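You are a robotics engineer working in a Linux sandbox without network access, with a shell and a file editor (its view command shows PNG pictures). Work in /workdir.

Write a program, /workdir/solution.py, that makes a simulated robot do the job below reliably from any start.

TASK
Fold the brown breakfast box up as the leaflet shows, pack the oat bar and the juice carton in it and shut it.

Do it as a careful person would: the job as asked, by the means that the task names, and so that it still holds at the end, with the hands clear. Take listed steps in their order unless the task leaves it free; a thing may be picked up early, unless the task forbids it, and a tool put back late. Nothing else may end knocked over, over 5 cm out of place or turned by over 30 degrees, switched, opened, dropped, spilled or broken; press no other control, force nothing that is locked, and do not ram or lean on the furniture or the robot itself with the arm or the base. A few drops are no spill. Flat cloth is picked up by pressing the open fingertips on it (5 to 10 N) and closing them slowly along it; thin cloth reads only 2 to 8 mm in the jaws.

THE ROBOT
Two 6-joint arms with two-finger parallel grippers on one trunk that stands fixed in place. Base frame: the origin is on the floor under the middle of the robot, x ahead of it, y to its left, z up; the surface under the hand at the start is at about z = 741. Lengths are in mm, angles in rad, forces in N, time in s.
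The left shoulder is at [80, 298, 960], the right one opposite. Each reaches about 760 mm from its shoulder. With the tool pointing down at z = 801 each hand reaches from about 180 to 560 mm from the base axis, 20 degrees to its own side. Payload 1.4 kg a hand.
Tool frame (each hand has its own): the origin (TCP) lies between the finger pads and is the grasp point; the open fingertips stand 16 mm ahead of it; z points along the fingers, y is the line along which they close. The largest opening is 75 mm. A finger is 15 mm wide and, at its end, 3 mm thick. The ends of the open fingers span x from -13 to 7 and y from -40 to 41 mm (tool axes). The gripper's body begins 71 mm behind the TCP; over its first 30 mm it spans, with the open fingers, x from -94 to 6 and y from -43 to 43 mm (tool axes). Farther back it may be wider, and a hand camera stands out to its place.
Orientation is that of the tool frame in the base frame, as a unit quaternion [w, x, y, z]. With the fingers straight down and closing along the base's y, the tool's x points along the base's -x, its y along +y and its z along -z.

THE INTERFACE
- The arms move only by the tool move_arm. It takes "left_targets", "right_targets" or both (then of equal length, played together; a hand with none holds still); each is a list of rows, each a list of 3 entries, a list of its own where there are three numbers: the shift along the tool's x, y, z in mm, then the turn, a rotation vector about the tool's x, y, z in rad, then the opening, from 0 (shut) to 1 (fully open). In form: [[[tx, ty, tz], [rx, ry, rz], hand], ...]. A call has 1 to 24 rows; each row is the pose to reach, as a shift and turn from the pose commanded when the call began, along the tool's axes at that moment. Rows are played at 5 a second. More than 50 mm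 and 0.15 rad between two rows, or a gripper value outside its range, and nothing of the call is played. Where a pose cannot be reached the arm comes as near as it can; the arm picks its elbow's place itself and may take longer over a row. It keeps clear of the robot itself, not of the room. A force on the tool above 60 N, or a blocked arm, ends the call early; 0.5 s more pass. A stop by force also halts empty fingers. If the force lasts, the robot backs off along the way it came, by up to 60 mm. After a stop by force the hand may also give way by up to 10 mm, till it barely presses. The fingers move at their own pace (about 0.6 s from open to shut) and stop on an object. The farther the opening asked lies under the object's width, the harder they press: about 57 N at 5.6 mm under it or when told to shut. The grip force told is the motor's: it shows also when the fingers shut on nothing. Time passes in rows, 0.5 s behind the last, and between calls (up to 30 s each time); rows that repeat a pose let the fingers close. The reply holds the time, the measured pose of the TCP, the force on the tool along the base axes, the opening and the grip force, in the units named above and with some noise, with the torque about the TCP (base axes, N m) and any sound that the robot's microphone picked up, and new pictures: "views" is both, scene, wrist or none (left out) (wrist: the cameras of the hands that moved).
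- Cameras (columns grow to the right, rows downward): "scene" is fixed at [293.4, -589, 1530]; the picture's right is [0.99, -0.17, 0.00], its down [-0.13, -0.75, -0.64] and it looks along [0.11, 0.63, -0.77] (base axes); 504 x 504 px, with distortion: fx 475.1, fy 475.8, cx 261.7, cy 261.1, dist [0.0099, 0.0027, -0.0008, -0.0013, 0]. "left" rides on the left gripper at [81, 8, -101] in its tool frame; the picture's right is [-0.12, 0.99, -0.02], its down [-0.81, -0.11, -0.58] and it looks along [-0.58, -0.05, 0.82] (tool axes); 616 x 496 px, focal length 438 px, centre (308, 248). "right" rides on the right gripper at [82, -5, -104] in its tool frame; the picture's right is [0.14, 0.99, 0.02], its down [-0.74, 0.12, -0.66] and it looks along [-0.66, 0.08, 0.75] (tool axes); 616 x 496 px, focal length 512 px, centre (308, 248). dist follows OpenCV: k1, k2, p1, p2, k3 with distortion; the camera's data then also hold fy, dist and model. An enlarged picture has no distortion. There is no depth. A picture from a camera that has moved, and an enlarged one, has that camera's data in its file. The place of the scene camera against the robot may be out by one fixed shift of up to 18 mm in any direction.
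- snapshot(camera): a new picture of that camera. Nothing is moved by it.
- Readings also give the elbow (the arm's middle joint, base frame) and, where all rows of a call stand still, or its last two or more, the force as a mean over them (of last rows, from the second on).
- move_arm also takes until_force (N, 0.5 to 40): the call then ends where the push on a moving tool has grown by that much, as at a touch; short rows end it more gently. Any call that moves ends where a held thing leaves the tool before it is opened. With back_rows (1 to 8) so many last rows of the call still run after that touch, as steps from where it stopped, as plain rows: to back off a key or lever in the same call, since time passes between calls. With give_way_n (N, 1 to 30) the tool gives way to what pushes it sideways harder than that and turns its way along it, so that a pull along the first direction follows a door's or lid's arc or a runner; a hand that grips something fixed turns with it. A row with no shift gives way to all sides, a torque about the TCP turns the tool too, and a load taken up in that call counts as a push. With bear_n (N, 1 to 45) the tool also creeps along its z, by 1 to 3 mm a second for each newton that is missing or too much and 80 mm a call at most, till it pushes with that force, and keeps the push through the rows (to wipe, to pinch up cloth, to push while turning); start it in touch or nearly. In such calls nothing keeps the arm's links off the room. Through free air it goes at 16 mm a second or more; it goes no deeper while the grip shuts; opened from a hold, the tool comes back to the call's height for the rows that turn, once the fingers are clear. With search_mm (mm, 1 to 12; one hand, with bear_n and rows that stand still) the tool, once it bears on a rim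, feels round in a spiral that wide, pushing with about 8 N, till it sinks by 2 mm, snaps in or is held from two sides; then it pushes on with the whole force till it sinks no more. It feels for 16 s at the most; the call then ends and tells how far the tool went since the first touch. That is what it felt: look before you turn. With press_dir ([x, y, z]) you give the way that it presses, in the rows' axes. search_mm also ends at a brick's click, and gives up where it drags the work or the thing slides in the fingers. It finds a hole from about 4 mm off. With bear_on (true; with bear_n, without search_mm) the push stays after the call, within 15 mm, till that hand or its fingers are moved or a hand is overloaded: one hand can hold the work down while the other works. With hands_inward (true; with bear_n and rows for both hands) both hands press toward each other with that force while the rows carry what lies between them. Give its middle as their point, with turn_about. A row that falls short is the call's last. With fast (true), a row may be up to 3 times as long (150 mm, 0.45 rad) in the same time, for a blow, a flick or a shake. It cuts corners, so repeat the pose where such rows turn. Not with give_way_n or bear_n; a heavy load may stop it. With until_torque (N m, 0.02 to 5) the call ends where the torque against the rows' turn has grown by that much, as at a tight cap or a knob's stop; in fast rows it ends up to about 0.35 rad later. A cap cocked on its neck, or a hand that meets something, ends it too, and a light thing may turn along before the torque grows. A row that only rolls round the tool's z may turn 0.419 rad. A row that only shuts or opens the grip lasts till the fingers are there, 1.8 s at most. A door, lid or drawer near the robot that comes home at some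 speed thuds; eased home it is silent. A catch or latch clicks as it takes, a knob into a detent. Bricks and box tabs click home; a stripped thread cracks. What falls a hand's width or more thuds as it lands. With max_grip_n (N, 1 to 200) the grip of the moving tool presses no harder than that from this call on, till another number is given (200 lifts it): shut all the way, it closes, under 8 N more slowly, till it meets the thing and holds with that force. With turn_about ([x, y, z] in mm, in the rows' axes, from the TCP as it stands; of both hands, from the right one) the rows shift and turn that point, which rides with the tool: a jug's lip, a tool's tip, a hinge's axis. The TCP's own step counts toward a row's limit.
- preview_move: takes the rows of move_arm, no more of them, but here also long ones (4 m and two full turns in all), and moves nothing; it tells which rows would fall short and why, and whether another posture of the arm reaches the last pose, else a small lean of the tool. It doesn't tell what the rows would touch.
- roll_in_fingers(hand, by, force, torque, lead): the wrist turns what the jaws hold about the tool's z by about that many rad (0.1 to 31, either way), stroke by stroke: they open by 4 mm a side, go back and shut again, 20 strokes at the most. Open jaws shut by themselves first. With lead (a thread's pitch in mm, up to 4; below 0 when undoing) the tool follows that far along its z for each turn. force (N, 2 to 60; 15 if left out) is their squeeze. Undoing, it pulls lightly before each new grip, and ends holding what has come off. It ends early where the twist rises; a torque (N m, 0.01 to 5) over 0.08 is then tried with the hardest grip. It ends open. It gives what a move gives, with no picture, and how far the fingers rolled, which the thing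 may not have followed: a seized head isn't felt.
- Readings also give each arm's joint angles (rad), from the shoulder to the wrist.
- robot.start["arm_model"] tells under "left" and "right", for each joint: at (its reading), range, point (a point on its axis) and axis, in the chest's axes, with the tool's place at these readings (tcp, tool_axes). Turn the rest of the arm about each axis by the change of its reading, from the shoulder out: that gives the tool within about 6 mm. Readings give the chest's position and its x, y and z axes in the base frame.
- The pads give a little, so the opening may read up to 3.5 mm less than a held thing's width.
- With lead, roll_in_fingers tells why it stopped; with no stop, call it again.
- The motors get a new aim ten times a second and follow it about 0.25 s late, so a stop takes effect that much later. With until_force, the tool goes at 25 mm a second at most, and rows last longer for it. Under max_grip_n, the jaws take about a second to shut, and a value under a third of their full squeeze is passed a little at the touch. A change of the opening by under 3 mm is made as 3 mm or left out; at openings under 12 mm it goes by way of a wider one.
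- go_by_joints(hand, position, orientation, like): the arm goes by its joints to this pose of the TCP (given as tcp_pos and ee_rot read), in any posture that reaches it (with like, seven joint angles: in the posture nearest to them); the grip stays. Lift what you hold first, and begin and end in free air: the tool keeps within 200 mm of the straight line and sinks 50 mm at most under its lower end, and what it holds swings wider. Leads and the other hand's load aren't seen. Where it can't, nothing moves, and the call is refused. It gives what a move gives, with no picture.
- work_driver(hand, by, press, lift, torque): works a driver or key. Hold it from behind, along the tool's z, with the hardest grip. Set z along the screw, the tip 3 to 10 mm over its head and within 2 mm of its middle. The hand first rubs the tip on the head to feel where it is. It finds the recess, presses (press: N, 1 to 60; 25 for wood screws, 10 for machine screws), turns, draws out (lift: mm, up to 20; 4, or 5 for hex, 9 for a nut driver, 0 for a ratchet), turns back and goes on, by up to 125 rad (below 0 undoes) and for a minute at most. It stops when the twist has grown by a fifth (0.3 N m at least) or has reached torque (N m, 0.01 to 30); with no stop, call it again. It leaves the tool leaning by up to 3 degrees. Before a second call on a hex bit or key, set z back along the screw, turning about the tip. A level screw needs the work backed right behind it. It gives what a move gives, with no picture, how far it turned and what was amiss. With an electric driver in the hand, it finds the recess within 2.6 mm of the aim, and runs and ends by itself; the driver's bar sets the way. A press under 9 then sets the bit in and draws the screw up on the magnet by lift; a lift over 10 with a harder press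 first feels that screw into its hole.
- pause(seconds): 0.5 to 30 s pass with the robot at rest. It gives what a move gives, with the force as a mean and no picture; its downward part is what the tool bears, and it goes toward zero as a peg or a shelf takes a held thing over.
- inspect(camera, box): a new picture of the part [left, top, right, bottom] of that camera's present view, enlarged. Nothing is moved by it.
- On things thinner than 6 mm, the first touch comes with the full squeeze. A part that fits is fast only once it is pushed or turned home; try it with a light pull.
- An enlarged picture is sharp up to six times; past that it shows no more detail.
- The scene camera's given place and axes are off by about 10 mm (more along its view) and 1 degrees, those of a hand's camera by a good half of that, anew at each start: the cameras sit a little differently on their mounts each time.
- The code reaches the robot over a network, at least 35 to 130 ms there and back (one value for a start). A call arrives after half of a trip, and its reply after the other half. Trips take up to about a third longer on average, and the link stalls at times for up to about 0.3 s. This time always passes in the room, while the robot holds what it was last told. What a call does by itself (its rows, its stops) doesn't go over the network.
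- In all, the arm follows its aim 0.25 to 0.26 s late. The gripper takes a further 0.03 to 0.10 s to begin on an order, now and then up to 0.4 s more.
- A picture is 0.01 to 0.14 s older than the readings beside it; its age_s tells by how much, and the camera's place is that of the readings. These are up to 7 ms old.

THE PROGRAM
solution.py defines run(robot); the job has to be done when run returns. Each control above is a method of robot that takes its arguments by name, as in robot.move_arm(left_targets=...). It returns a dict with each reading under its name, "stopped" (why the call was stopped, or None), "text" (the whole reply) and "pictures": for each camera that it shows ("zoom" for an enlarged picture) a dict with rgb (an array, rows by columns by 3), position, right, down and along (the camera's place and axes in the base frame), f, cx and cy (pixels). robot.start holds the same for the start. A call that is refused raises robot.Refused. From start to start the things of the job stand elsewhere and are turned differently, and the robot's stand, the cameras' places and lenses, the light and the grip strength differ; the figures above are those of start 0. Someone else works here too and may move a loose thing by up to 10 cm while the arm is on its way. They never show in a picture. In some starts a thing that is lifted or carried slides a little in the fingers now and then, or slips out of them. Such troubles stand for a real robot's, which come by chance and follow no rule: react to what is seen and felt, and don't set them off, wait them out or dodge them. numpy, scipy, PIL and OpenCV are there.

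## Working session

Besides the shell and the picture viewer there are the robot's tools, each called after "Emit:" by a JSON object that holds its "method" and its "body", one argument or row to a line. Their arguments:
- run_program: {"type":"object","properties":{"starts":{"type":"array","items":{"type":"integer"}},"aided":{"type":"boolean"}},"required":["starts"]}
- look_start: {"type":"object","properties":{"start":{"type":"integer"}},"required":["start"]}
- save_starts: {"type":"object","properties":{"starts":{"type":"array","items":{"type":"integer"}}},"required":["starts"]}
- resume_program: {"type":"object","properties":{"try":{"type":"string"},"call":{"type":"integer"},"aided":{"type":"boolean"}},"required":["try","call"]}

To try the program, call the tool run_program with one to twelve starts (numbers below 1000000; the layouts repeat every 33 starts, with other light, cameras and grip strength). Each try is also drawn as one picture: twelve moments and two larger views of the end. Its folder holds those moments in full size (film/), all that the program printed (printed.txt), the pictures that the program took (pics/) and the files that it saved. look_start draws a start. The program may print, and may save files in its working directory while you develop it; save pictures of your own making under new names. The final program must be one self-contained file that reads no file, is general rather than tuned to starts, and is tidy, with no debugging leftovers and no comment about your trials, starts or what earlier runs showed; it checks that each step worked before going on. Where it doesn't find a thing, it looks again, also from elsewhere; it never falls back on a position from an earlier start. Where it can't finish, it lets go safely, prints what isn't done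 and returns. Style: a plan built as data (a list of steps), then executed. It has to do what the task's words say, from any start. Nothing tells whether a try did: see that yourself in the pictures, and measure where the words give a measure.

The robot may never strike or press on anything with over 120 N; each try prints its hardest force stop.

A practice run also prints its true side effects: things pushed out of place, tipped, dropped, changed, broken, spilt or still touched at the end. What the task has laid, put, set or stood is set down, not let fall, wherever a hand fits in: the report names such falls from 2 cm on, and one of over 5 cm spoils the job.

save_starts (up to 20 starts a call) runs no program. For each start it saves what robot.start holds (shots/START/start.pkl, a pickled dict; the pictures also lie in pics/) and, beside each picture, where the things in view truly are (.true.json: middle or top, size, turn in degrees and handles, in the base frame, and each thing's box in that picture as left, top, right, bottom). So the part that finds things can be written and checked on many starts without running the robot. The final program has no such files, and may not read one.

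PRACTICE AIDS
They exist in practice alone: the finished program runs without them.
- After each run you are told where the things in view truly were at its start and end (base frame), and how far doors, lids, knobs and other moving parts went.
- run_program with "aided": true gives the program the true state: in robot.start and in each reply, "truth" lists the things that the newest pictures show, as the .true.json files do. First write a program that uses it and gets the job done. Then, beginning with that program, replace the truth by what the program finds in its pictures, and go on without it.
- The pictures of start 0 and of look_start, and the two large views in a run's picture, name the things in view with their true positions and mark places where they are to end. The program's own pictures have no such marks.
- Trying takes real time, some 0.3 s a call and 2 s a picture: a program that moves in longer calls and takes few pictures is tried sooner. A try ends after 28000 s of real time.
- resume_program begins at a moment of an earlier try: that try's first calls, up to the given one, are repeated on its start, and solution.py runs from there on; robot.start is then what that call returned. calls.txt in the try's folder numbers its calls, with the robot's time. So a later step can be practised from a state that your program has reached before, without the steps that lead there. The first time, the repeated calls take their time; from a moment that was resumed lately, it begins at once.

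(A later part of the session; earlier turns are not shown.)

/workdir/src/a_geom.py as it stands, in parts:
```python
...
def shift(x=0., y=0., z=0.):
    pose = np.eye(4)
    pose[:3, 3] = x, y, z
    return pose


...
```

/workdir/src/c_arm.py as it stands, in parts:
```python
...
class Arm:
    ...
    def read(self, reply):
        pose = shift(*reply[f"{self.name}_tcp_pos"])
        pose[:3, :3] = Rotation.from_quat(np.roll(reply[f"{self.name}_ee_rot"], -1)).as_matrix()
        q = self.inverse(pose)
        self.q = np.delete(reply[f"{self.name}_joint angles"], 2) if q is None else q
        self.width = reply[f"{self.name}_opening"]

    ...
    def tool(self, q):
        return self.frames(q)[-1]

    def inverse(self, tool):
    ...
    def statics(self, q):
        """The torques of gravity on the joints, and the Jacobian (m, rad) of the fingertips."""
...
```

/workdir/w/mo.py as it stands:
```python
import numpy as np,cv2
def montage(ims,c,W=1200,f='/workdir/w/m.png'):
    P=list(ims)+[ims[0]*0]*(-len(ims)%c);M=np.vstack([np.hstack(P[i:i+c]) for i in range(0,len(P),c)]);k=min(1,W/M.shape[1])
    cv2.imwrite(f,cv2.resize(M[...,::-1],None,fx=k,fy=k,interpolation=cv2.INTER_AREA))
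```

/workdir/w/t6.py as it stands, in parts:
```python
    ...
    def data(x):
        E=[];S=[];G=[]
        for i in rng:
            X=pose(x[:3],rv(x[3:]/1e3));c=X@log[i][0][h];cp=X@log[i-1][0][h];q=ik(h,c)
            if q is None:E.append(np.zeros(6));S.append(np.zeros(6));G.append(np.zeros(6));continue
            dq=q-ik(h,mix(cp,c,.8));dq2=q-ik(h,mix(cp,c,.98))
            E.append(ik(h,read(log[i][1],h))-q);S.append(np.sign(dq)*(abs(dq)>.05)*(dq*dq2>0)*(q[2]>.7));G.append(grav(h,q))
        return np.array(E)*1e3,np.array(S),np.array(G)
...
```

View /workdir/w/m.png

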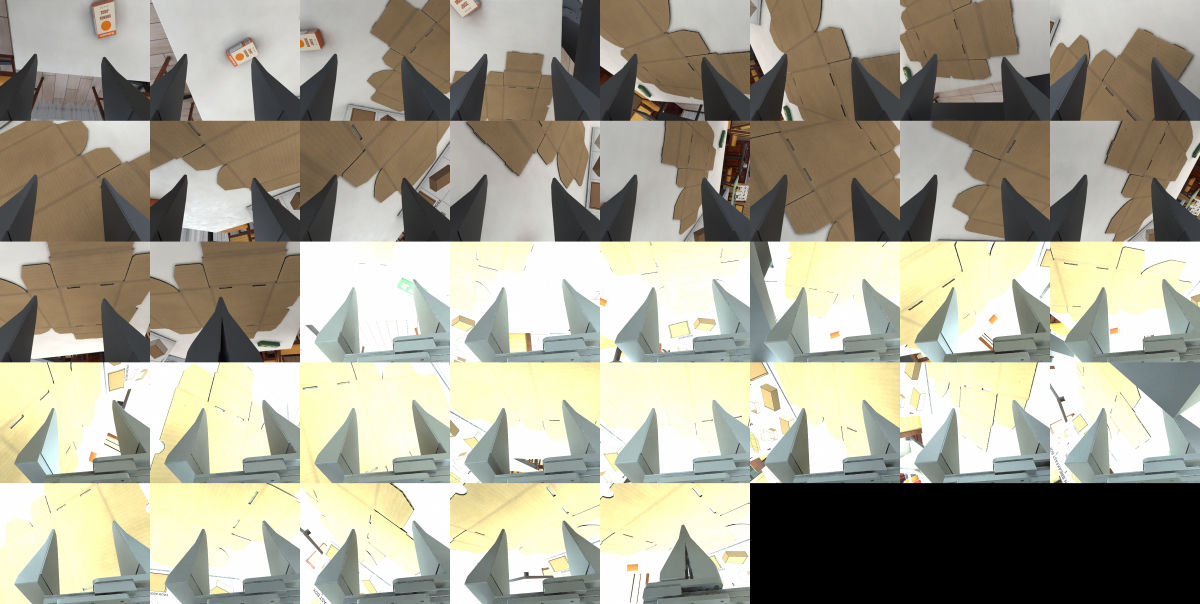

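Emit:
{"method": "run_program", "body": {
  "starts": [13,16,1,0],
  "aided": true
}}

```text
start 13: the program ran to its end; ended at 158 s after 89 calls; force stops 0; side effects: none; picture: runs/065_start13/film.png
truly, at the start (base frame, mm): brown breakfast box middle [352.0, -46.0, 735.0], turned -90.0 degrees; oat bar middle [434.0, 348.0, 742.0], turned -64.0 degrees; brown breakfast box inside top [356.0, -46.0, 736.0], turned -90.0 degrees; juice carton middle [430.0, -437.0, 750.0], turned -149.0 degrees; brown breakfast box right front ear middle [254.0, -181.0, 735.0], turned to -0.0 degrees (shut 90.0, open 0.0); brown breakfast box left front ear middle [252.0, 89.0, 735.0], turned to -0.0 degrees (shut 90.0, open 0.0); brown breakfast box right outer wall middle [353.0, -189.0, 735.0], turned to 0.0 degrees (shut 90.0, open 0.0); brown breakfast box right wall top middle [354.0, -226.0, 735.0], turned to 0.0 degrees (shut 90.0, open 0.0); brown breakfast box right inner wall middle [354.0, -264.0, 735.0], turned to 0.0 degrees (shut 90.0, open 0.0); brown breakfast box left outer wall middle [351.0, 97.0, 735.0], turned to 0.0 degrees (shut 90.0, open 0.0); brown breakfast box left wall top middle [351.0, 135.0, 735.0], turned to 0.0 degrees (shut 90.0, open 0.0); brown breakfast box front wall middle [252.0, -46.0, 735.0], turned to 0.0 degrees (shut 90.0, open 0.0); brown breakfast box left inner wall middle [351.0, 173.0, 735.0], turned to 0.0 degrees (shut 90.0, open 0.0); brown breakfast box right back ear middle [453.0, -180.0, 735.0], turned to 0.0 degrees (shut 90.0, open 0.0); brown breakfast box left back ear middle [451.0, 90.0, 735.0], turned to 0.0 degrees (shut 90.0, open 0.0); brown breakfast box back wall middle [453.0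, -45.0, 735.0], turned to -0.0 degrees (shut 90.0, open 0.0)
truly, at the end (base frame, mm): brown breakfast box middle [352.0, -46.0, 735.0], turned -90.0 degrees; oat bar middle [434.0, 348.0, 742.0], turned -64.0 degrees; brown breakfast box inside top [356.0, -46.0, 736.0], turned -90.0 degrees; juice carton middle [430.0, -437.0, 750.0], turned -149.0 degrees; brown breakfast box right inner wall middle [354.0, -264.0, 735.0], turned to 0.0 degrees (shut 90.0, open 0.0); brown breakfast box right wall top middle [354.0, -226.0, 735.0], turned to 0.0 degrees (shut 90.0, open 0.0); brown breakfast box right front ear middle [254.0, -181.0, 735.0], turned to -0.0 degrees (shut 90.0, open 0.0); brown breakfast box right outer wall middle [353.0, -189.0, 735.0], turned to 0.0 degrees (shut 90.0, open 0.0); brown breakfast box left inner wall middle [351.0, 173.0, 735.0], turned to 0.0 degrees (shut 90.0, open 0.0); brown breakfast box left wall top middle [351.0, 135.0, 735.0], turned to 0.0 degrees (shut 90.0, open 0.0); brown breakfast box right back ear middle [453.0, -180.0, 735.0], turned to 0.0 degrees (shut 90.0, open 0.0); brown breakfast box left outer wall middle [351.0, 97.0, 735.0], turned to 0.0 degrees (shut 90.0, open 0.0); brown breakfast box left front ear middle [252.0, 89.0, 735.0], turned to -0.0 degrees (shut 90.0, open 0.0); brown breakfast box left back ear middle [451.0, 90.0, 735.0], turned to 0.0 degrees (shut 90.0, open 0.0); brown breakfast box front wall middle [252.0, -46.0, 735.0], turned to 0.0 degrees (shut 90.0, open 0.0); brown breakfast box right lid wing middle [555.0, -167.0, 735.0], turned to 0.0 degrees (shut 90.0, open 0.0)
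truly, parts that move: brown breakfast box right front ear turns from 90 (shut) to 0 (open) degrees: -0 at the start, -0 to -0 on the way, -0 at the end; brown breakfast box left front ear turns from 90 (shut) to 0 (open) degrees: -0 at the start, -0 to -0 on the way, -0 at the end; brown breakfast box right outer wall turns from 90 (shut) to 0 (open) degrees: 0 at the start, 0 to 0 on the way, 0 at the end; brown breakfast box right wall top turns from 90 (shut) to 0 (open) degrees: 0 at the start, 0 to 0 on the way, 0 at the end; brown breakfast box right inner wall turns from 90 (shut) to 0 (open) degrees: 0 at the start, 0 to 0 on the way, 0 at the end; brown breakfast box left outer wall turns from 90 (shut) to 0 (open) degrees: 0 at the start, 0 to 0 on the way, 0 at the end; brown breakfast box left wall top turns from 90 (shut) to 0 (open) degrees: 0 at the start, 0 to 0 on the way, 0 at the end; brown breakfast box front wall turns from 90 (shut) to 0 (open) degrees: 0 at the start, 0 to 0 on the way, 0 at the end
the left arm cannot reach [450. -19. 869.]

start 16: the program ran to its end; ended at 154 s after 86 calls; force stops 0; side effects: none; picture: runs/065_start16/film.png
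truly, at the start (base frame, mm): brown breakfast box middle [339.0, -93.0, 733.0], turned -90.0 degrees; oat bar middle [369.0, 262.0, 740.0], turned -113.0 degrees; brown breakfast box inside top [343.0, -93.0, 734.0], turned -90.0 degrees; juice carton middle [493.0, -380.0, 747.0], turned 143.0 degrees; brown breakfast box left front ear middle [238.0, 41.0, 733.0], turned to -0.0 degrees (shut 90.0, open 0.0); brown breakfast box left outer wall middle [338.0, 50.0, 733.0], turned to 0.0 degrees (shut 90.0, open 0.0); brown breakfast box left wall top middle [338.0, 88.0, 733.0], turned to 0.0 degrees (shut 90.0, open 0.0); brown breakfast box left inner wall middle [337.0, 125.0, 733.0], turned to 0.0 degrees (shut 90.0, open 0.0); brown breakfast box front wall middle [238.0, -94.0, 733.0], turned to 0.0 degrees (shut 90.0, open 0.0); brown breakfast box left back ear middle [438.0, 43.0, 733.0], turned to 0.0 degrees (shut 90.0, open 0.0); brown breakfast box back wall middle [440.0, -92.0, 733.0], turned to -0.0 degrees (shut 90.0, open 0.0); brown breakfast box left lid wing middle [540.0, 31.0, 733.0], turned to 0.0 degrees (shut 90.0, open 0.0); brown breakfast box right inner wall middle [341.0, -311.0, 733.0], turned to 0.0 degrees (shut 90.0, open 0.0); brown breakfast box right front ear middle [241.0, -229.0, 733.0], turned to -0.0 degrees (shut 90.0, open 0.0); brown breakfast box right outer wall middle [340.0, -236.0, 733.0], turned to 0.0 degrees (shut 90.0, open 0.0); brown breakfast box lid middle [540.0, -92.0, 733.0], turned to -0.0 degrees (shut 90.0, open 0.0)
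truly, at the end (base frame, mm): brown breakfast box middle [339.0, -93.0, 733.0], turned -90.0 degrees; oat bar middle [369.0, 262.0, 740.0], turned -113.0 degrees; brown breakfast box inside top [343.0, -93.0, 734.0], turned -90.0 degrees; juice carton middle [493.0, -380.0, 747.0], turned 143.0 degrees; brown breakfast box right inner wall middle [341.0, -311.0, 733.0], turned to 0.0 degrees (shut 90.0, open 0.0); brown breakfast box right wall top middle [341.0, -274.0, 733.0], turned to 0.0 degrees (shut 90.0, open 0.0); brown breakfast box right outer wall middle [340.0, -236.0, 733.0], turned to 0.0 degrees (shut 90.0, open 0.0); brown breakfast box right front ear middle [241.0, -229.0, 733.0], turned to -0.0 degrees (shut 90.0, open 0.0); brown breakfast box right back ear middle [440.0, -227.0, 733.0], turned to 0.0 degrees (shut 90.0, open 0.0); brown breakfast box left inner wall middle [337.0, 125.0, 733.0], turned to 0.0 degrees (shut 90.0, open 0.0); brown breakfast box front wall middle [238.0, -94.0, 733.0], turned to 0.0 degrees (shut 90.0, open 0.0); brown breakfast box right lid wing middle [542.0, -215.0, 733.0], turned to 0.0 degrees (shut 90.0, open 0.0); brown breakfast box left wall top middle [338.0, 88.0, 733.0], turned to 0.0 degrees (shut 90.0, open 0.0); brown breakfast box back wall middle [440.0, -92.0, 733.0], turned to -0.0 degrees (shut 90.0, open 0.0); brown breakfast box left outer wall middle [338.0, 50.0, 733.0], turned to 0.0 degrees (shut 90.0, open 0.0); brown breakfast box left front ear middle [238.0, 41.0, 733.0], turned to -0.0 degrees (shut 90.0, open 0.0)
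truly, parts that move: brown breakfast box left front ear turns from 90 (shut) to 0 (open) degrees: -0 at the start, -0 to -0 on the way, -0 at the end; brown breakfast box left outer wall turns from 90 (shut) to 0 (open) degrees: 0 at the start, 0 to 0 on the way, 0 at the end; brown breakfast box left wall top turns from 90 (shut) to 0 (open) degrees: 0 at the start, 0 to 0 on the way, 0 at the end; brown breakfast box left inner wall turns from 90 (shut) to 0 (open) degrees: 0 at the start, 0 to 0 on the way, 0 at the end; brown breakfast box front wall turns from 90 (shut) to 0 (open) degrees: 0 at the start, 0 to 0 on the way, 0 at the end; brown breakfast box left back ear turns from 90 (shut) to 0 (open) degrees: 0 at the start, 0 to 0 on the way, 0 at the end; brown breakfast box back wall turns from 90 (shut) to 0 (open) degrees: -0 at the start, -0 to -0 on the way, -0 at the end; brown breakfast box left lid wing turns from 90 (shut) to 0 (open) degrees: 0 at the start, 0 to 0 on the way, 0 at the end
the right arm cannot reach [ 281. -286.  884.]
the left arm cannot reach [423. -84. 854.]

start 1: the program ran to its end; ended at 152 s after 87 calls; force stops 0; side effects: none; picture: runs/065_start1/film.png
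truly, at the start (base frame, mm): brown breakfast box middle [406.0, 180.0, 744.0], turned -158.0 degrees; oat bar middle [510.0, 419.0, 751.0], turned -18.0 degrees; brown breakfast box inside top [408.0, 176.0, 746.0], turned -158.0 degrees; juice carton middle [273.0, -47.0, 758.0], turned -89.0 degrees; brown breakfast box right lid wing middle [367.0, -53.0, 744.0], turned to 0.0 degrees (shut 90.0, open 0.0); brown breakfast box right front ear middle [244.0, 222.0, 744.0], turned to -0.0 degrees (shut 90.0, open 0.0); brown breakfast box tuck flap middle [517.0, -95.0, 744.0], turned to -0.0 degrees (shut 90.0, open 0.0); brown breakfast box front wall middle [369.0, 273.0, 744.0], turned to 0.0 degrees (shut 90.0, open 0.0); brown breakfast box lid middle [481.0, -6.0, 744.0], turned to 0.0 degrees (shut 90.0, open 0.0)
truly, at the end (base frame, mm): brown breakfast box middle [406.0, 180.0, 744.0], turned -158.0 degrees; oat bar middle [510.0, 419.0, 751.0], turned -18.0 degrees; brown breakfast box inside top [408.0, 176.0, 746.0], turned -158.0 degrees; juice carton middle [273.0, -47.0, 758.0], turned -89.0 degrees; brown breakfast box front wall middle [369.0, 273.0, 744.0], turned to 0.0 degrees (shut 90.0, open 0.0); brown breakfast box right front ear middle [244.0, 222.0, 744.0], turned to -0.0 degrees (shut 90.0, open 0.0); brown breakfast box left front ear middle [494.0, 323.0, 744.0], turned to -0.0 degrees (shut 90.0, open 0.0); brown breakfast box right outer wall middle [274.0, 127.0, 744.0], turned to -0.0 degrees (shut 90.0, open 0.0); brown breakfast box right wall top middle [239.0, 112.0, 744.0], turned to -0.0 degrees (shut 90.0, open 0.0); brown breakfast box left outer wall middle [539.0, 233.0, 744.0], turned to 0.0 degrees (shut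 90.0, open 0.0); brown breakfast box right inner wall middle [204.0, 99.0, 744.0], turned to -0.0 degrees (shut 90.0, open 0.0); brown breakfast box left wall top middle [574.0, 247.0, 744.0], turned to 0.0 degrees (shut 90.0, open 0.0); brown breakfast box back wall middle [444.0, 86.0, 744.0], turned to -0.0 degrees (shut 90.0, open 0.0); brown breakfast box right lid wing middle [367.0, -53.0, 744.0], turned to 0.0 degrees (shut 90.0, open 0.0); brown breakfast box left inner wall middle [609.0, 261.0, 744.0], turned to 0.0 degrees (shut 90.0, open 0.0); brown breakfast box right back ear middle [318.0, 37.0, 744.0], turned to 0.0 degrees (shut 90.0, open 0.0)
truly, parts that move: brown breakfast box right lid wing turns from 90 (shut) to 0 (open) degrees: 0 at the start, 0 to 0 on the way, 0 at the end; brown breakfast box right front ear turns from 90 (shut) to 0 (open) degrees: -0 at the start, -0 to -0 on the way, -0 at the end; brown breakfast box tuck flap turns from 90 (shut) to 0 (open) degrees: -0 at the start, -0 to -0 on the way, -0 at the end; brown breakfast box front wall turns from 90 (shut) to 0 (open) degrees: 0 at the start, 0 to 0 on the way, 0 at the end; brown breakfast box lid turns from 90 (shut) to 0 (open) degrees: 0 at the start, 0 to 0 on the way, 0 at the end; brown breakfast box left front ear turns from 90 (shut) to 0 (open) degrees: -0 at the start, -0 to -0 on the way, -0 at the end; brown breakfast box right outer wall turns from 90 (shut) to 0 (open) degrees: -0 at the start, -0 to -0 on the way, -0 at the end; brown breakfast box right wall top turns from 90 (shut) to 0 (open) degrees: -0 at the start, -0 to -0 on the way, -0 at the end
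the right arm cannot reach [445. 100. 833.]
the right arm cannot reach [476.  80. 855.]

start 0: the program ran to its end; ended at 147 s after 86 calls; force stops 0; side effects: none; picture: runs/065_start0/film.png
truly, at the start (base frame, mm): brown breakfast box middle [417.0, 68.0, 742.0], turned -146.0 degrees; oat bar middle [366.0, -306.0, 750.0], turned 132.0 degrees; brown breakfast box inside top [420.0, 65.0, 744.0], turned -146.0 degrees; juice carton middle [366.0, 344.0, 756.0], turned 84.0 degrees; brown breakfast box right back ear middle [361.0, -90.0, 742.0], turned to 0.0 degrees (shut 90.0, open 0.0); brown breakfast box right outer wall middle [299.0, -11.0, 742.0], turned to 0.0 degrees (shut 90.0, open 0.0); brown breakfast box right wall top middle [267.0, -32.0, 742.0], turned to 0.0 degrees (shut 90.0, open 0.0); brown breakfast box right inner wall middle [236.0, -53.0, 742.0], turned to 0.0 degrees (shut 90.0, open 0.0); brown breakfast box front wall middle [361.0, 152.0, 742.0], turned to 0.0 degrees (shut 90.0, open 0.0); brown breakfast box left front ear middle [474.0, 226.0, 742.0], turned to -0.0 degrees (shut 90.0, open 0.0); brown breakfast box right lid wing middle [427.0, -168.0, 742.0], turned to 0.0 degrees (shut 90.0, open 0.0); brown breakfast box back wall middle [474.0, -16.0, 742.0], turned to -0.0 degrees (shut 90.0, open 0.0); brown breakfast box right front ear middle [250.0, 76.0, 742.0], turned to -0.0 degrees (shut 90.0, open 0.0); brown breakfast box left outer wall middle [536.0, 148.0, 742.0], turned to 0.0 degrees (shut 90.0, open 0.0); brown breakfast box lid middle [529.0, -99.0, 742.0], turned to 0.0 degrees (shut 90.0, open 0.0); brown breakfast box left wall top middle [568.0, 169.0, 742.0], turned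 to 0.0 degrees (shut 90.0, open 0.0)
truly, at the end (base frame, mm): brown breakfast box middle [417.0, 68.0, 742.0], turned -146.0 degrees; oat bar middle [366.0, -306.0, 750.0], turned 132.0 degrees; brown breakfast box inside top [420.0, 65.0, 744.0], turned -146.0 degrees; juice carton middle [366.0, 344.0, 756.0], turned 84.0 degrees; brown breakfast box left front ear middle [474.0, 226.0, 742.0], turned to -0.0 degrees (shut 90.0, open 0.0); brown breakfast box front wall middle [361.0, 152.0, 742.0], turned to 0.0 degrees (shut 90.0, open 0.0); brown breakfast box right lid wing middle [427.0, -168.0, 742.0], turned to 0.0 degrees (shut 90.0, open 0.0); brown breakfast box right back ear middle [361.0, -90.0, 742.0], turned to 0.0 degrees (shut 90.0, open 0.0); brown breakfast box right front ear middle [250.0, 76.0, 742.0], turned to -0.0 degrees (shut 90.0, open 0.0); brown breakfast box right inner wall middle [236.0, -53.0, 742.0], turned to 0.0 degrees (shut 90.0, open 0.0); brown breakfast box left outer wall middle [536.0, 148.0, 742.0], turned to 0.0 degrees (shut 90.0, open 0.0); brown breakfast box left wall top middle [568.0, 169.0, 742.0], turned to 0.0 degrees (shut 90.0, open 0.0); brown breakfast box right wall top middle [267.0, -32.0, 742.0], turned to 0.0 degrees (shut 90.0, open 0.0); brown breakfast box left inner wall middle [599.0, 189.0, 742.0], turned to 0.0 degrees (shut 90.0, open 0.0); brown breakfast box tuck flap middle [582.0, -178.0, 742.0], turned to -0.0 degrees (shut 90.0, open 0.0); brown breakfast box right outer wall middle [299.0, -11.0, 742.0], turned to 0.0 degrees (shut 90.0, open 0.0)
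truly, parts that move: brown breakfast box right back ear turns from 90 (shut) to 0 (open) degrees: 0 at the start, 0 to 0 on the way, 0 at the end; brown breakfast box right outer wall turns from 90 (shut) to 0 (open) degrees: 0 at the start, 0 to 0 on the way, 0 at the end; brown breakfast box right wall top turns from 90 (shut) to 0 (open) degrees: 0 at the start, 0 to 0 on the way, 0 at the end; brown breakfast box right inner wall turns from 90 (shut) to 0 (open) degrees: 0 at the start, 0 to 0 on the way, 0 at the end; brown breakfast box front wall turns from 90 (shut) to 0 (open) degrees: 0 at the start, 0 to 0 on the way, 0 at the end; brown breakfast box left front ear turns from 90 (shut) to 0 (open) degrees: -0 at the start, -0 to -0 on the way, -0 at the end; brown breakfast box right lid wing turns from 90 (shut) to 0 (open) degrees: 0 at the start, 0 to 0 on the way, 0 at the end; brown breakfast box back wall turns from 90 (shut) to 0 (open) degrees: -0 at the start, -0 to -0 on the way, -0 at the end
the right arm cannot reach [ 537. -140.  861.]
the right arm cannot reach [455.  53. 847.]
```

```bash
cd /workdir; python - <<'E'
exec(open('w/mo.py').read());import pickle,glob
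exec(''.join(open(f'/workdir/src/{f}.py').read() for f in('a_geom','b_box','c_arm')))
np.set_printoptions(suppress=True,precision=1,linewidth=200)
ims=[]
for f in sorted(glob.glob('runs/06[4-8]*/data.pkl')):
    s,D=pickle.load(open(f,'rb'))
    for side in(1,-1):
        a=Arm(side,s);d=[k for k in D if k['side']==side];ims+=[d[i]['p']['rgb'] for i in(1,5,10,-1)]
        E=np.array([k['cmd']-k['q'] for k in d])*1e3;S=np.array([k['motion'] for k in d]);G=np.array([a.statics(k['q'])[0] for k in d]);o=[]
        for j in range(6):
            A=np.c_[S[:,j]*(FRICTION[j]+LOAD_FRICTION[j]*abs(G[:,j]))*1e3,-G[:,j]/STIFFNESS[j]*10];k=np.linalg.lstsq(A,E[:,j],rcond=1e-5)[0];o.append('%.2f %5.1f (%.1f)'%(*k,(A@k-E[:,j]).std()))
        print(f[5:16],side,' | '.join(o))
montage(ims,8)
E
```

```text
064_start18 1 1.67   0.0 (3.0) | 1.09   5.3 (6.9) | 1.28   6.3 (10.9) | 1.24   5.2 (9.3) | 1.15  -0.1 (6.7) | 1.32   0.0 (9.7)
064_start18 -1 1.17   0.0 (8.3) | 1.05   4.9 (5.3) | 1.24  -1.9 (8.0) | 1.16   6.6 (13.7) | 1.03   4.6 (8.3) | 1.38  -0.0 (9.7)
065_start0/ 1 1.55   0.0 (2.2) | 1.02   2.8 (3.1) | 1.25   8.6 (5.0) | 1.00   0.7 (8.1) | 1.11   2.4 (7.8) | 1.46  -0.0 (8.0)
065_start0/ -1 1.47   0.0 (2.2) | 1.01   3.7 (3.7) | 1.13   5.6 (4.9) | 1.18   7.1 (7.3) | 1.09  -0.3 (6.8) | 1.21  -0.0 (6.7)
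065_start1/ 1 0.98   0.0 (1.5) | 1.05   2.5 (4.5) | 1.19   9.0 (8.1) | 1.13  -0.2 (8.9) | 1.07  -4.0 (6.0) | 1.24   0.0 (8.4)
065_start1/ -1 1.24   0.0 (3.2) | 0.97   2.6 (2.7) | 1.08   6.7 (4.5) | 1.20   3.1 (8.3) | 1.02   0.1 (7.1) | 1.34  -0.0 (10.1)
065_start13 1 1.62   0.0 (2.3) | 1.01   3.9 (3.9) | 1.00   4.1 (3.0) | 1.18   0.5 (6.7) | 1.03   2.3 (6.3) | 1.26  -0.0 (7.6)
065_start13 -1 1.06   0.0 (8.6) | 1.09   7.2 (15.7) | 1.35  -6.6 (16.7) | 1.45   4.5 (20.3) | 1.03   5.4 (13.3) | 1.18  -0.0 (13.8)
065_start16 1 1.59   0.0 (2.8) | 0.98   1.6 (4.6) | 1.00   5.2 (5.3) | 1.04  11.5 (8.5) | 1.03  -3.6 (8.1) | 1.22  -0.0 (8.4)
065_start16 -1 1.61   0.0 (2.9) | 0.96   5.1 (5.8) | 1.09   1.7 (7.7) | 1.43  -1.7 (6.4) | 1.08  -1.3 (7.5) | 1.24  -0.0 (9.6)
```

View /workdir/w/m.png

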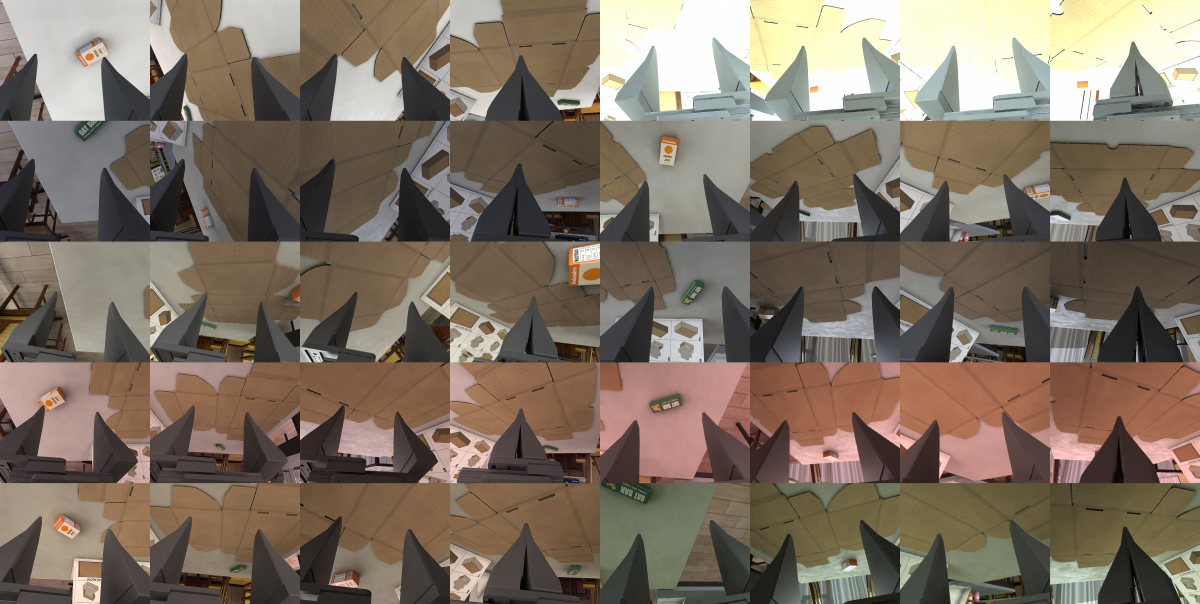

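```bash
cd /workdir; cat > w/hd.py <<'E'
exec(open('/workdir/w/mo.py').read());import pickle,glob,time,sys
for f_ in sorted(glob.glob('/workdir/src/[a-z]_*.py')):exec(compile(open(f_).read(),f_,'exec'))
np.set_printoptions(suppress=True,precision=1,linewidth=220)
E
python - <<'E'
exec(open('w/hd.py').read())
def cam(p):
    C=shift(*p['position']);C[:3,:3]=Rotation.from_matrix(np.array([p['right'],p['down'],p['along']]).T).as_matrix();return C
for f,side in(('065_start13',-1),('065_start0',1)):
    s,D=pickle.load(open(f'runs/{f}/data.pkl','rb'));a=Arm(side,s);M=inv(a.tool(a.q))@cam(s['pictures'][a.name])
    for k in D:
        if k['side']==side:
            q=a.inverse(cam(k['p'])@inv(M));print(k['q'].round(1),((k['q']-k['wanted'])*1e3).round().astype(int),((q-k['q'])*1e3).round().astype(int),k['motion'].round().astype(int),(a.tool(q)-a.tool(k['wanted']))[:3,3].round())
E
head -5 runs/065_start13/calls.txt | cut -c1-200
```

```text
[-0.2  0.1  1.7  1.3  1.6  1.3] [ -4   6   3   2  -6 -19] [ 0  0  0  0 -1  1] [ 1  1 -1  1 -1  1] [-2. -0. -2.]
[-0.2  0.1  1.6  1.3  1.6 -0. ] [-1  4  5  1 -7 17] [ 0 -1  0  0  0 -9] [-1  1 -1  1 -1 -1] [-1. -1. -2.]
[0.6 0.2 1.5 1.3 1.6 0.3] [ 2  3  7 -2 -2 -5] [ 1 -2  1 -1  1  1] [ 1  1 -1  1  1  1] [-1.  0. -2.]
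[ 0.5  0.   1.8  1.3  1.6 -0.9] [ 0  4 -1  2 -6 19] [-1 -2  2 -4  1 -9] [-1 -1  1 -1 -1 -1] [-1. -0. -1.]
[ 0.3  0.4  2.2  0.2  1.  -1.7] [-2  6 -2 18  2  4] [  0   0   1 -17  -5  -6] [-1  1  1 -1 -1 -1] [-1.  0. -2.]
[ 0.3  0.7  1.1  1.3  1.2 -1.3] [  0   5   4 -13   3  -1] [ 0 -1  3  1  2  0] [ 1  1 -1  1  1  1] [ 1.  1. -3.]
[ 0.7  0.4  2.8 -1.   1.6 -1.6] [ -4   1   0  17   1 -10] [ 0 -1 -1 -5  1 -2] [ 1  1  1 -1  1 -1] [ 0.  2. -2.]
[ 0.7 -0.7  2.9  0.3  1.5 -1.7] [ -5  -7   9 -11  -2  -9] [ 0 -1  2  2  0  0] [ 1 -1  1  1 -1  0] [ 0.  1. -1.]
[ 1.2  0.8  1.8  1.1  2.4 -0.1] [-12 -25  31 -22 -17 -39] [-1 -1  0  2  3  2] [ 1  1 -1  1  1  1] [1. 6. 2.]
[ 1.2  1.1  1.2  1.2  2.5 -0.9] [-10 -25  32 -16 -19 -23] [-1  0  1 -2  3 -6] [-1  1 -1  1  1 -1] [2. 5. 2.]
[0.8 0.9 1.  1.2 1.9 1.7] [-18  13 -12   5 -27 -33] [ 0 -1  3 -2 -2  5] [-1 -1 -1 -1 -1  1] [ 2.  3. -3.]
[ 0.6  0.2  2.4 -0.1  1.5  1.5] [-23   3 -12  42 -30  -3] [ 1  0  1 -5 -1 -2] [-1 -1  1 -1 -1 -1] [-1.  5. -2.]
[-0.3  0.3  2.6  0.   0.6  0.9] [-17  18 -27  60   4 -16] [-1 -1  3 -3 -6 -5] [-1  1  1  1 -1 -1] [-1.  4. -1.]
[-0.3  0.7  1.6  1.4  0.8 -0.6] [ -7  36 -30  28  10   3] [-1 -1  2  3  1 -8] [-1  1 -1  1  1 -1] [-1.  4. -3.]
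[0.3 1.1 1.1 1.3 0.6 0.8] [ -6  34 -25  40 -20 -32] [ 0 -1 -1 -1 -1  1] [ 1  1 -1 -1 -1  1] [-2.  2. -3.]
[0.5 0.6 1.5 1.  1.5 0.5] [-20  15 -25  33 -36 -16] [ 0 -2  4 -5  4 -4] [ 1 -1  1 -1  1 -1] [0. 4. 1.]
[-0.   0.5  2.   0.7  0.8 -0.2] [-15  31 -29  49   0 -10] [ 0 -1  4 -7 -5 -5] [-1 -1  1 -1 -1 -1] [-1.  4. -2.]
[ 0.6  0.2  2.2  0.4  1.4 -0.4] [-24   0 -10  24 -33 -11] [ 0 -1  1 -2  4 -4] [ 1 -1  1 -1  1 -1] [1. 4. 2.]
[ 0.6  0.2  2.2  0.4  1.4 -0.4] [-25   0 -10  24 -25 -19] [ 0 -1  1 -2  3 -1] [ 1 -1  1 -1  1 -1] [2. 5. 1.]
[-0.2  0.1  1.7  1.3  1.6  1.3] [ -3   4   7   2  -4 -20] [ 0  0  1 -1 -2  8] [ 1  1 -1  1 -1  1] [-2.  0. -3.]
[-0.2  0.1  1.6  1.3  1.6 -0. ] [ 4  6  3  6 -2 24] [ 0  1 -1  0 -1 -7] [-1  1 -1  1 -1 -1] [-1.  3. -2.]
[0.6 0.2 1.5 1.3 1.6 0.3] [ 0  4  6  3 -2 -4] [-1 -1  2 -2  1  3] [ 1  1 -1  1  1  1] [-2. -1. -3.]
[ 0.5  0.   1.8  1.3  1.6 -0.9] [ 8  6 -3 -2  0 14] [ 1 -2  2 -3  1 -3] [-1 -1  1 -1 -1 -1] [ 0.  3. -1.]
[ 0.3  0.6  1.8  0.2  1.  -1.7] [1 5 7 6 6 7] [-1  0  0 -7 -4 -1] [-1  1  1 -1 -1 -1] [-3. -1. -5.]
[ 0.5  0.5  2.5 -0.8  1.5 -1.6] [ -6   6   3   2 -19  -2] [ 1  0  0 -5  6  0] [ 1  1  1 -1  1 -1] [-1. -1. -3.]
[ 0.6 -0.2  2.6  0.   1.4 -1.8] [-4  1 -2 -5 -3 -2] [ 1  1  3 -2 -1  2] [ 1 -1  1  1 -1 -1] [1. 0. 0.]
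[ 1.1  0.8  1.7  1.   2.5 -0.3] [-1  4 10 -8 -5 -8] [ 0 -1  1  0  4  2] [ 1  1 -1  1  1  1] [-1. -2. -3.]
[ 1.   1.2  0.8  1.2  2.5 -1.1] [  4  -4  23 -11   6   9] [ 0  1 -2  0  1 -4] [-1  1 -1  1  1 -1] [-2. -1. -3.]
[0.8 1.  0.8 1.2 1.9 1.8] [  0  -1   9 -11  -3 -21] [-1 -1  3 -1 -2  7] [-1 -1  1 -1 -1  1] [-1.  0. -2.]
[ 0.7  0.4  2.2 -0.2  1.6  1.6] [ 4  6 -4 14  5 -4] [-1  0  1 -8 -3 -1] [-1 -1  1 -1 -1 -1] [-2.  0. -3.]
[-0.   0.3  2.7 -0.5  0.7  1.3] [  7   4   4 -20  13  10] [ 0  0 -2  3 -5 -3] [-1 -1  1 -1 -1 -1] [ 1.  1. -1.]
[-0.3  0.7  1.8  1.2  0.7 -0.5] [5 1 8 0 6 7] [ 0  1  0  3 -2 -5] [-1  1 -1  1  1 -1] [-3.  2. -0.]
[0.3 1.  1.2 1.1 0.6 1. ] [  1   3   9  -8  -8 -16] [ 1  0  0 -4  0  7] [ 1  1 -1 -1 -1  1] [-1.  0. -2.]
[0.5 0.7 1.5 0.9 1.6 0.5] [ -1   5  -4   2 -18   9] [ 1 -1  1 -1  5 -2] [ 1 -1  1 -1  1 -1] [-1.  2. -0.]
[ 0.   0.6  2.   0.5  0.8 -0.1] [ 3  4  2  5 11 14] [ 0 -1  1 -3 -6 -6] [-1  1  1 -1 -1 -1] [-3.  0. -2.]
[ 0.6  0.4  2.1  0.3  1.4 -0.4] [ 0  6  0  4 -7 13] [ 0  0 -1 -4  4 -2] [ 1 -1  1 -1  1 -1] [-1.  1. -2.]
[ 0.6  0.4  2.1  0.3  1.4 -0.5] [  0   6   1 -10   4  -6] [ 1  0 -1 -1  2  2] [ 1 -1  1 -1  1 -1] [ 2.  0. -2.]
1 0.8 s go_by_joints
2 3.3 s move_arm
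3 4.1 s go_by_joints
4 7.2 s move_arm
5 10.6 s move_arm
```

```bash
cd /workdir; python - <<'E'
exec(open('w/hd.py').read())
ims=[]
for f,side,i,(u,v) in(('064_start18',1,5,(250,80)),('065_start0',-1,5,(250,40)),('065_start1',1,5,(380,60)),('065_start16',-1,5,(180,50)),('064_start18',-1,5,(280,10))):
    s,D=pickle.load(open(f'runs/{f}/data.pkl','rb'));im=[k for k in D if k['side']==side][i]['p']['rgb'][v:v+110,u:u+200]
    g=cv2.GaussianBlur(im.astype('f'),(0,0),.7)+1;w=np.log(g[...,0]/g[...,2]);t=np.median(g[w<np.percentile(w,10)+.05],0);g=g/t;w=np.log(g[...,0]/g[...,2])
    for k in(im,np.repeat((w*400+40).clip(0,255)[...,None],3,2),np.repeat(((g[...,0]-g[...,2])*700+40).clip(0,255)[...,None],3,2)):ims.append(cv2.resize(k.astype('uint8'),None,fx=2,fy=2,interpolation=0))
montage(ims,3)
E
```

```text
(no output)
```

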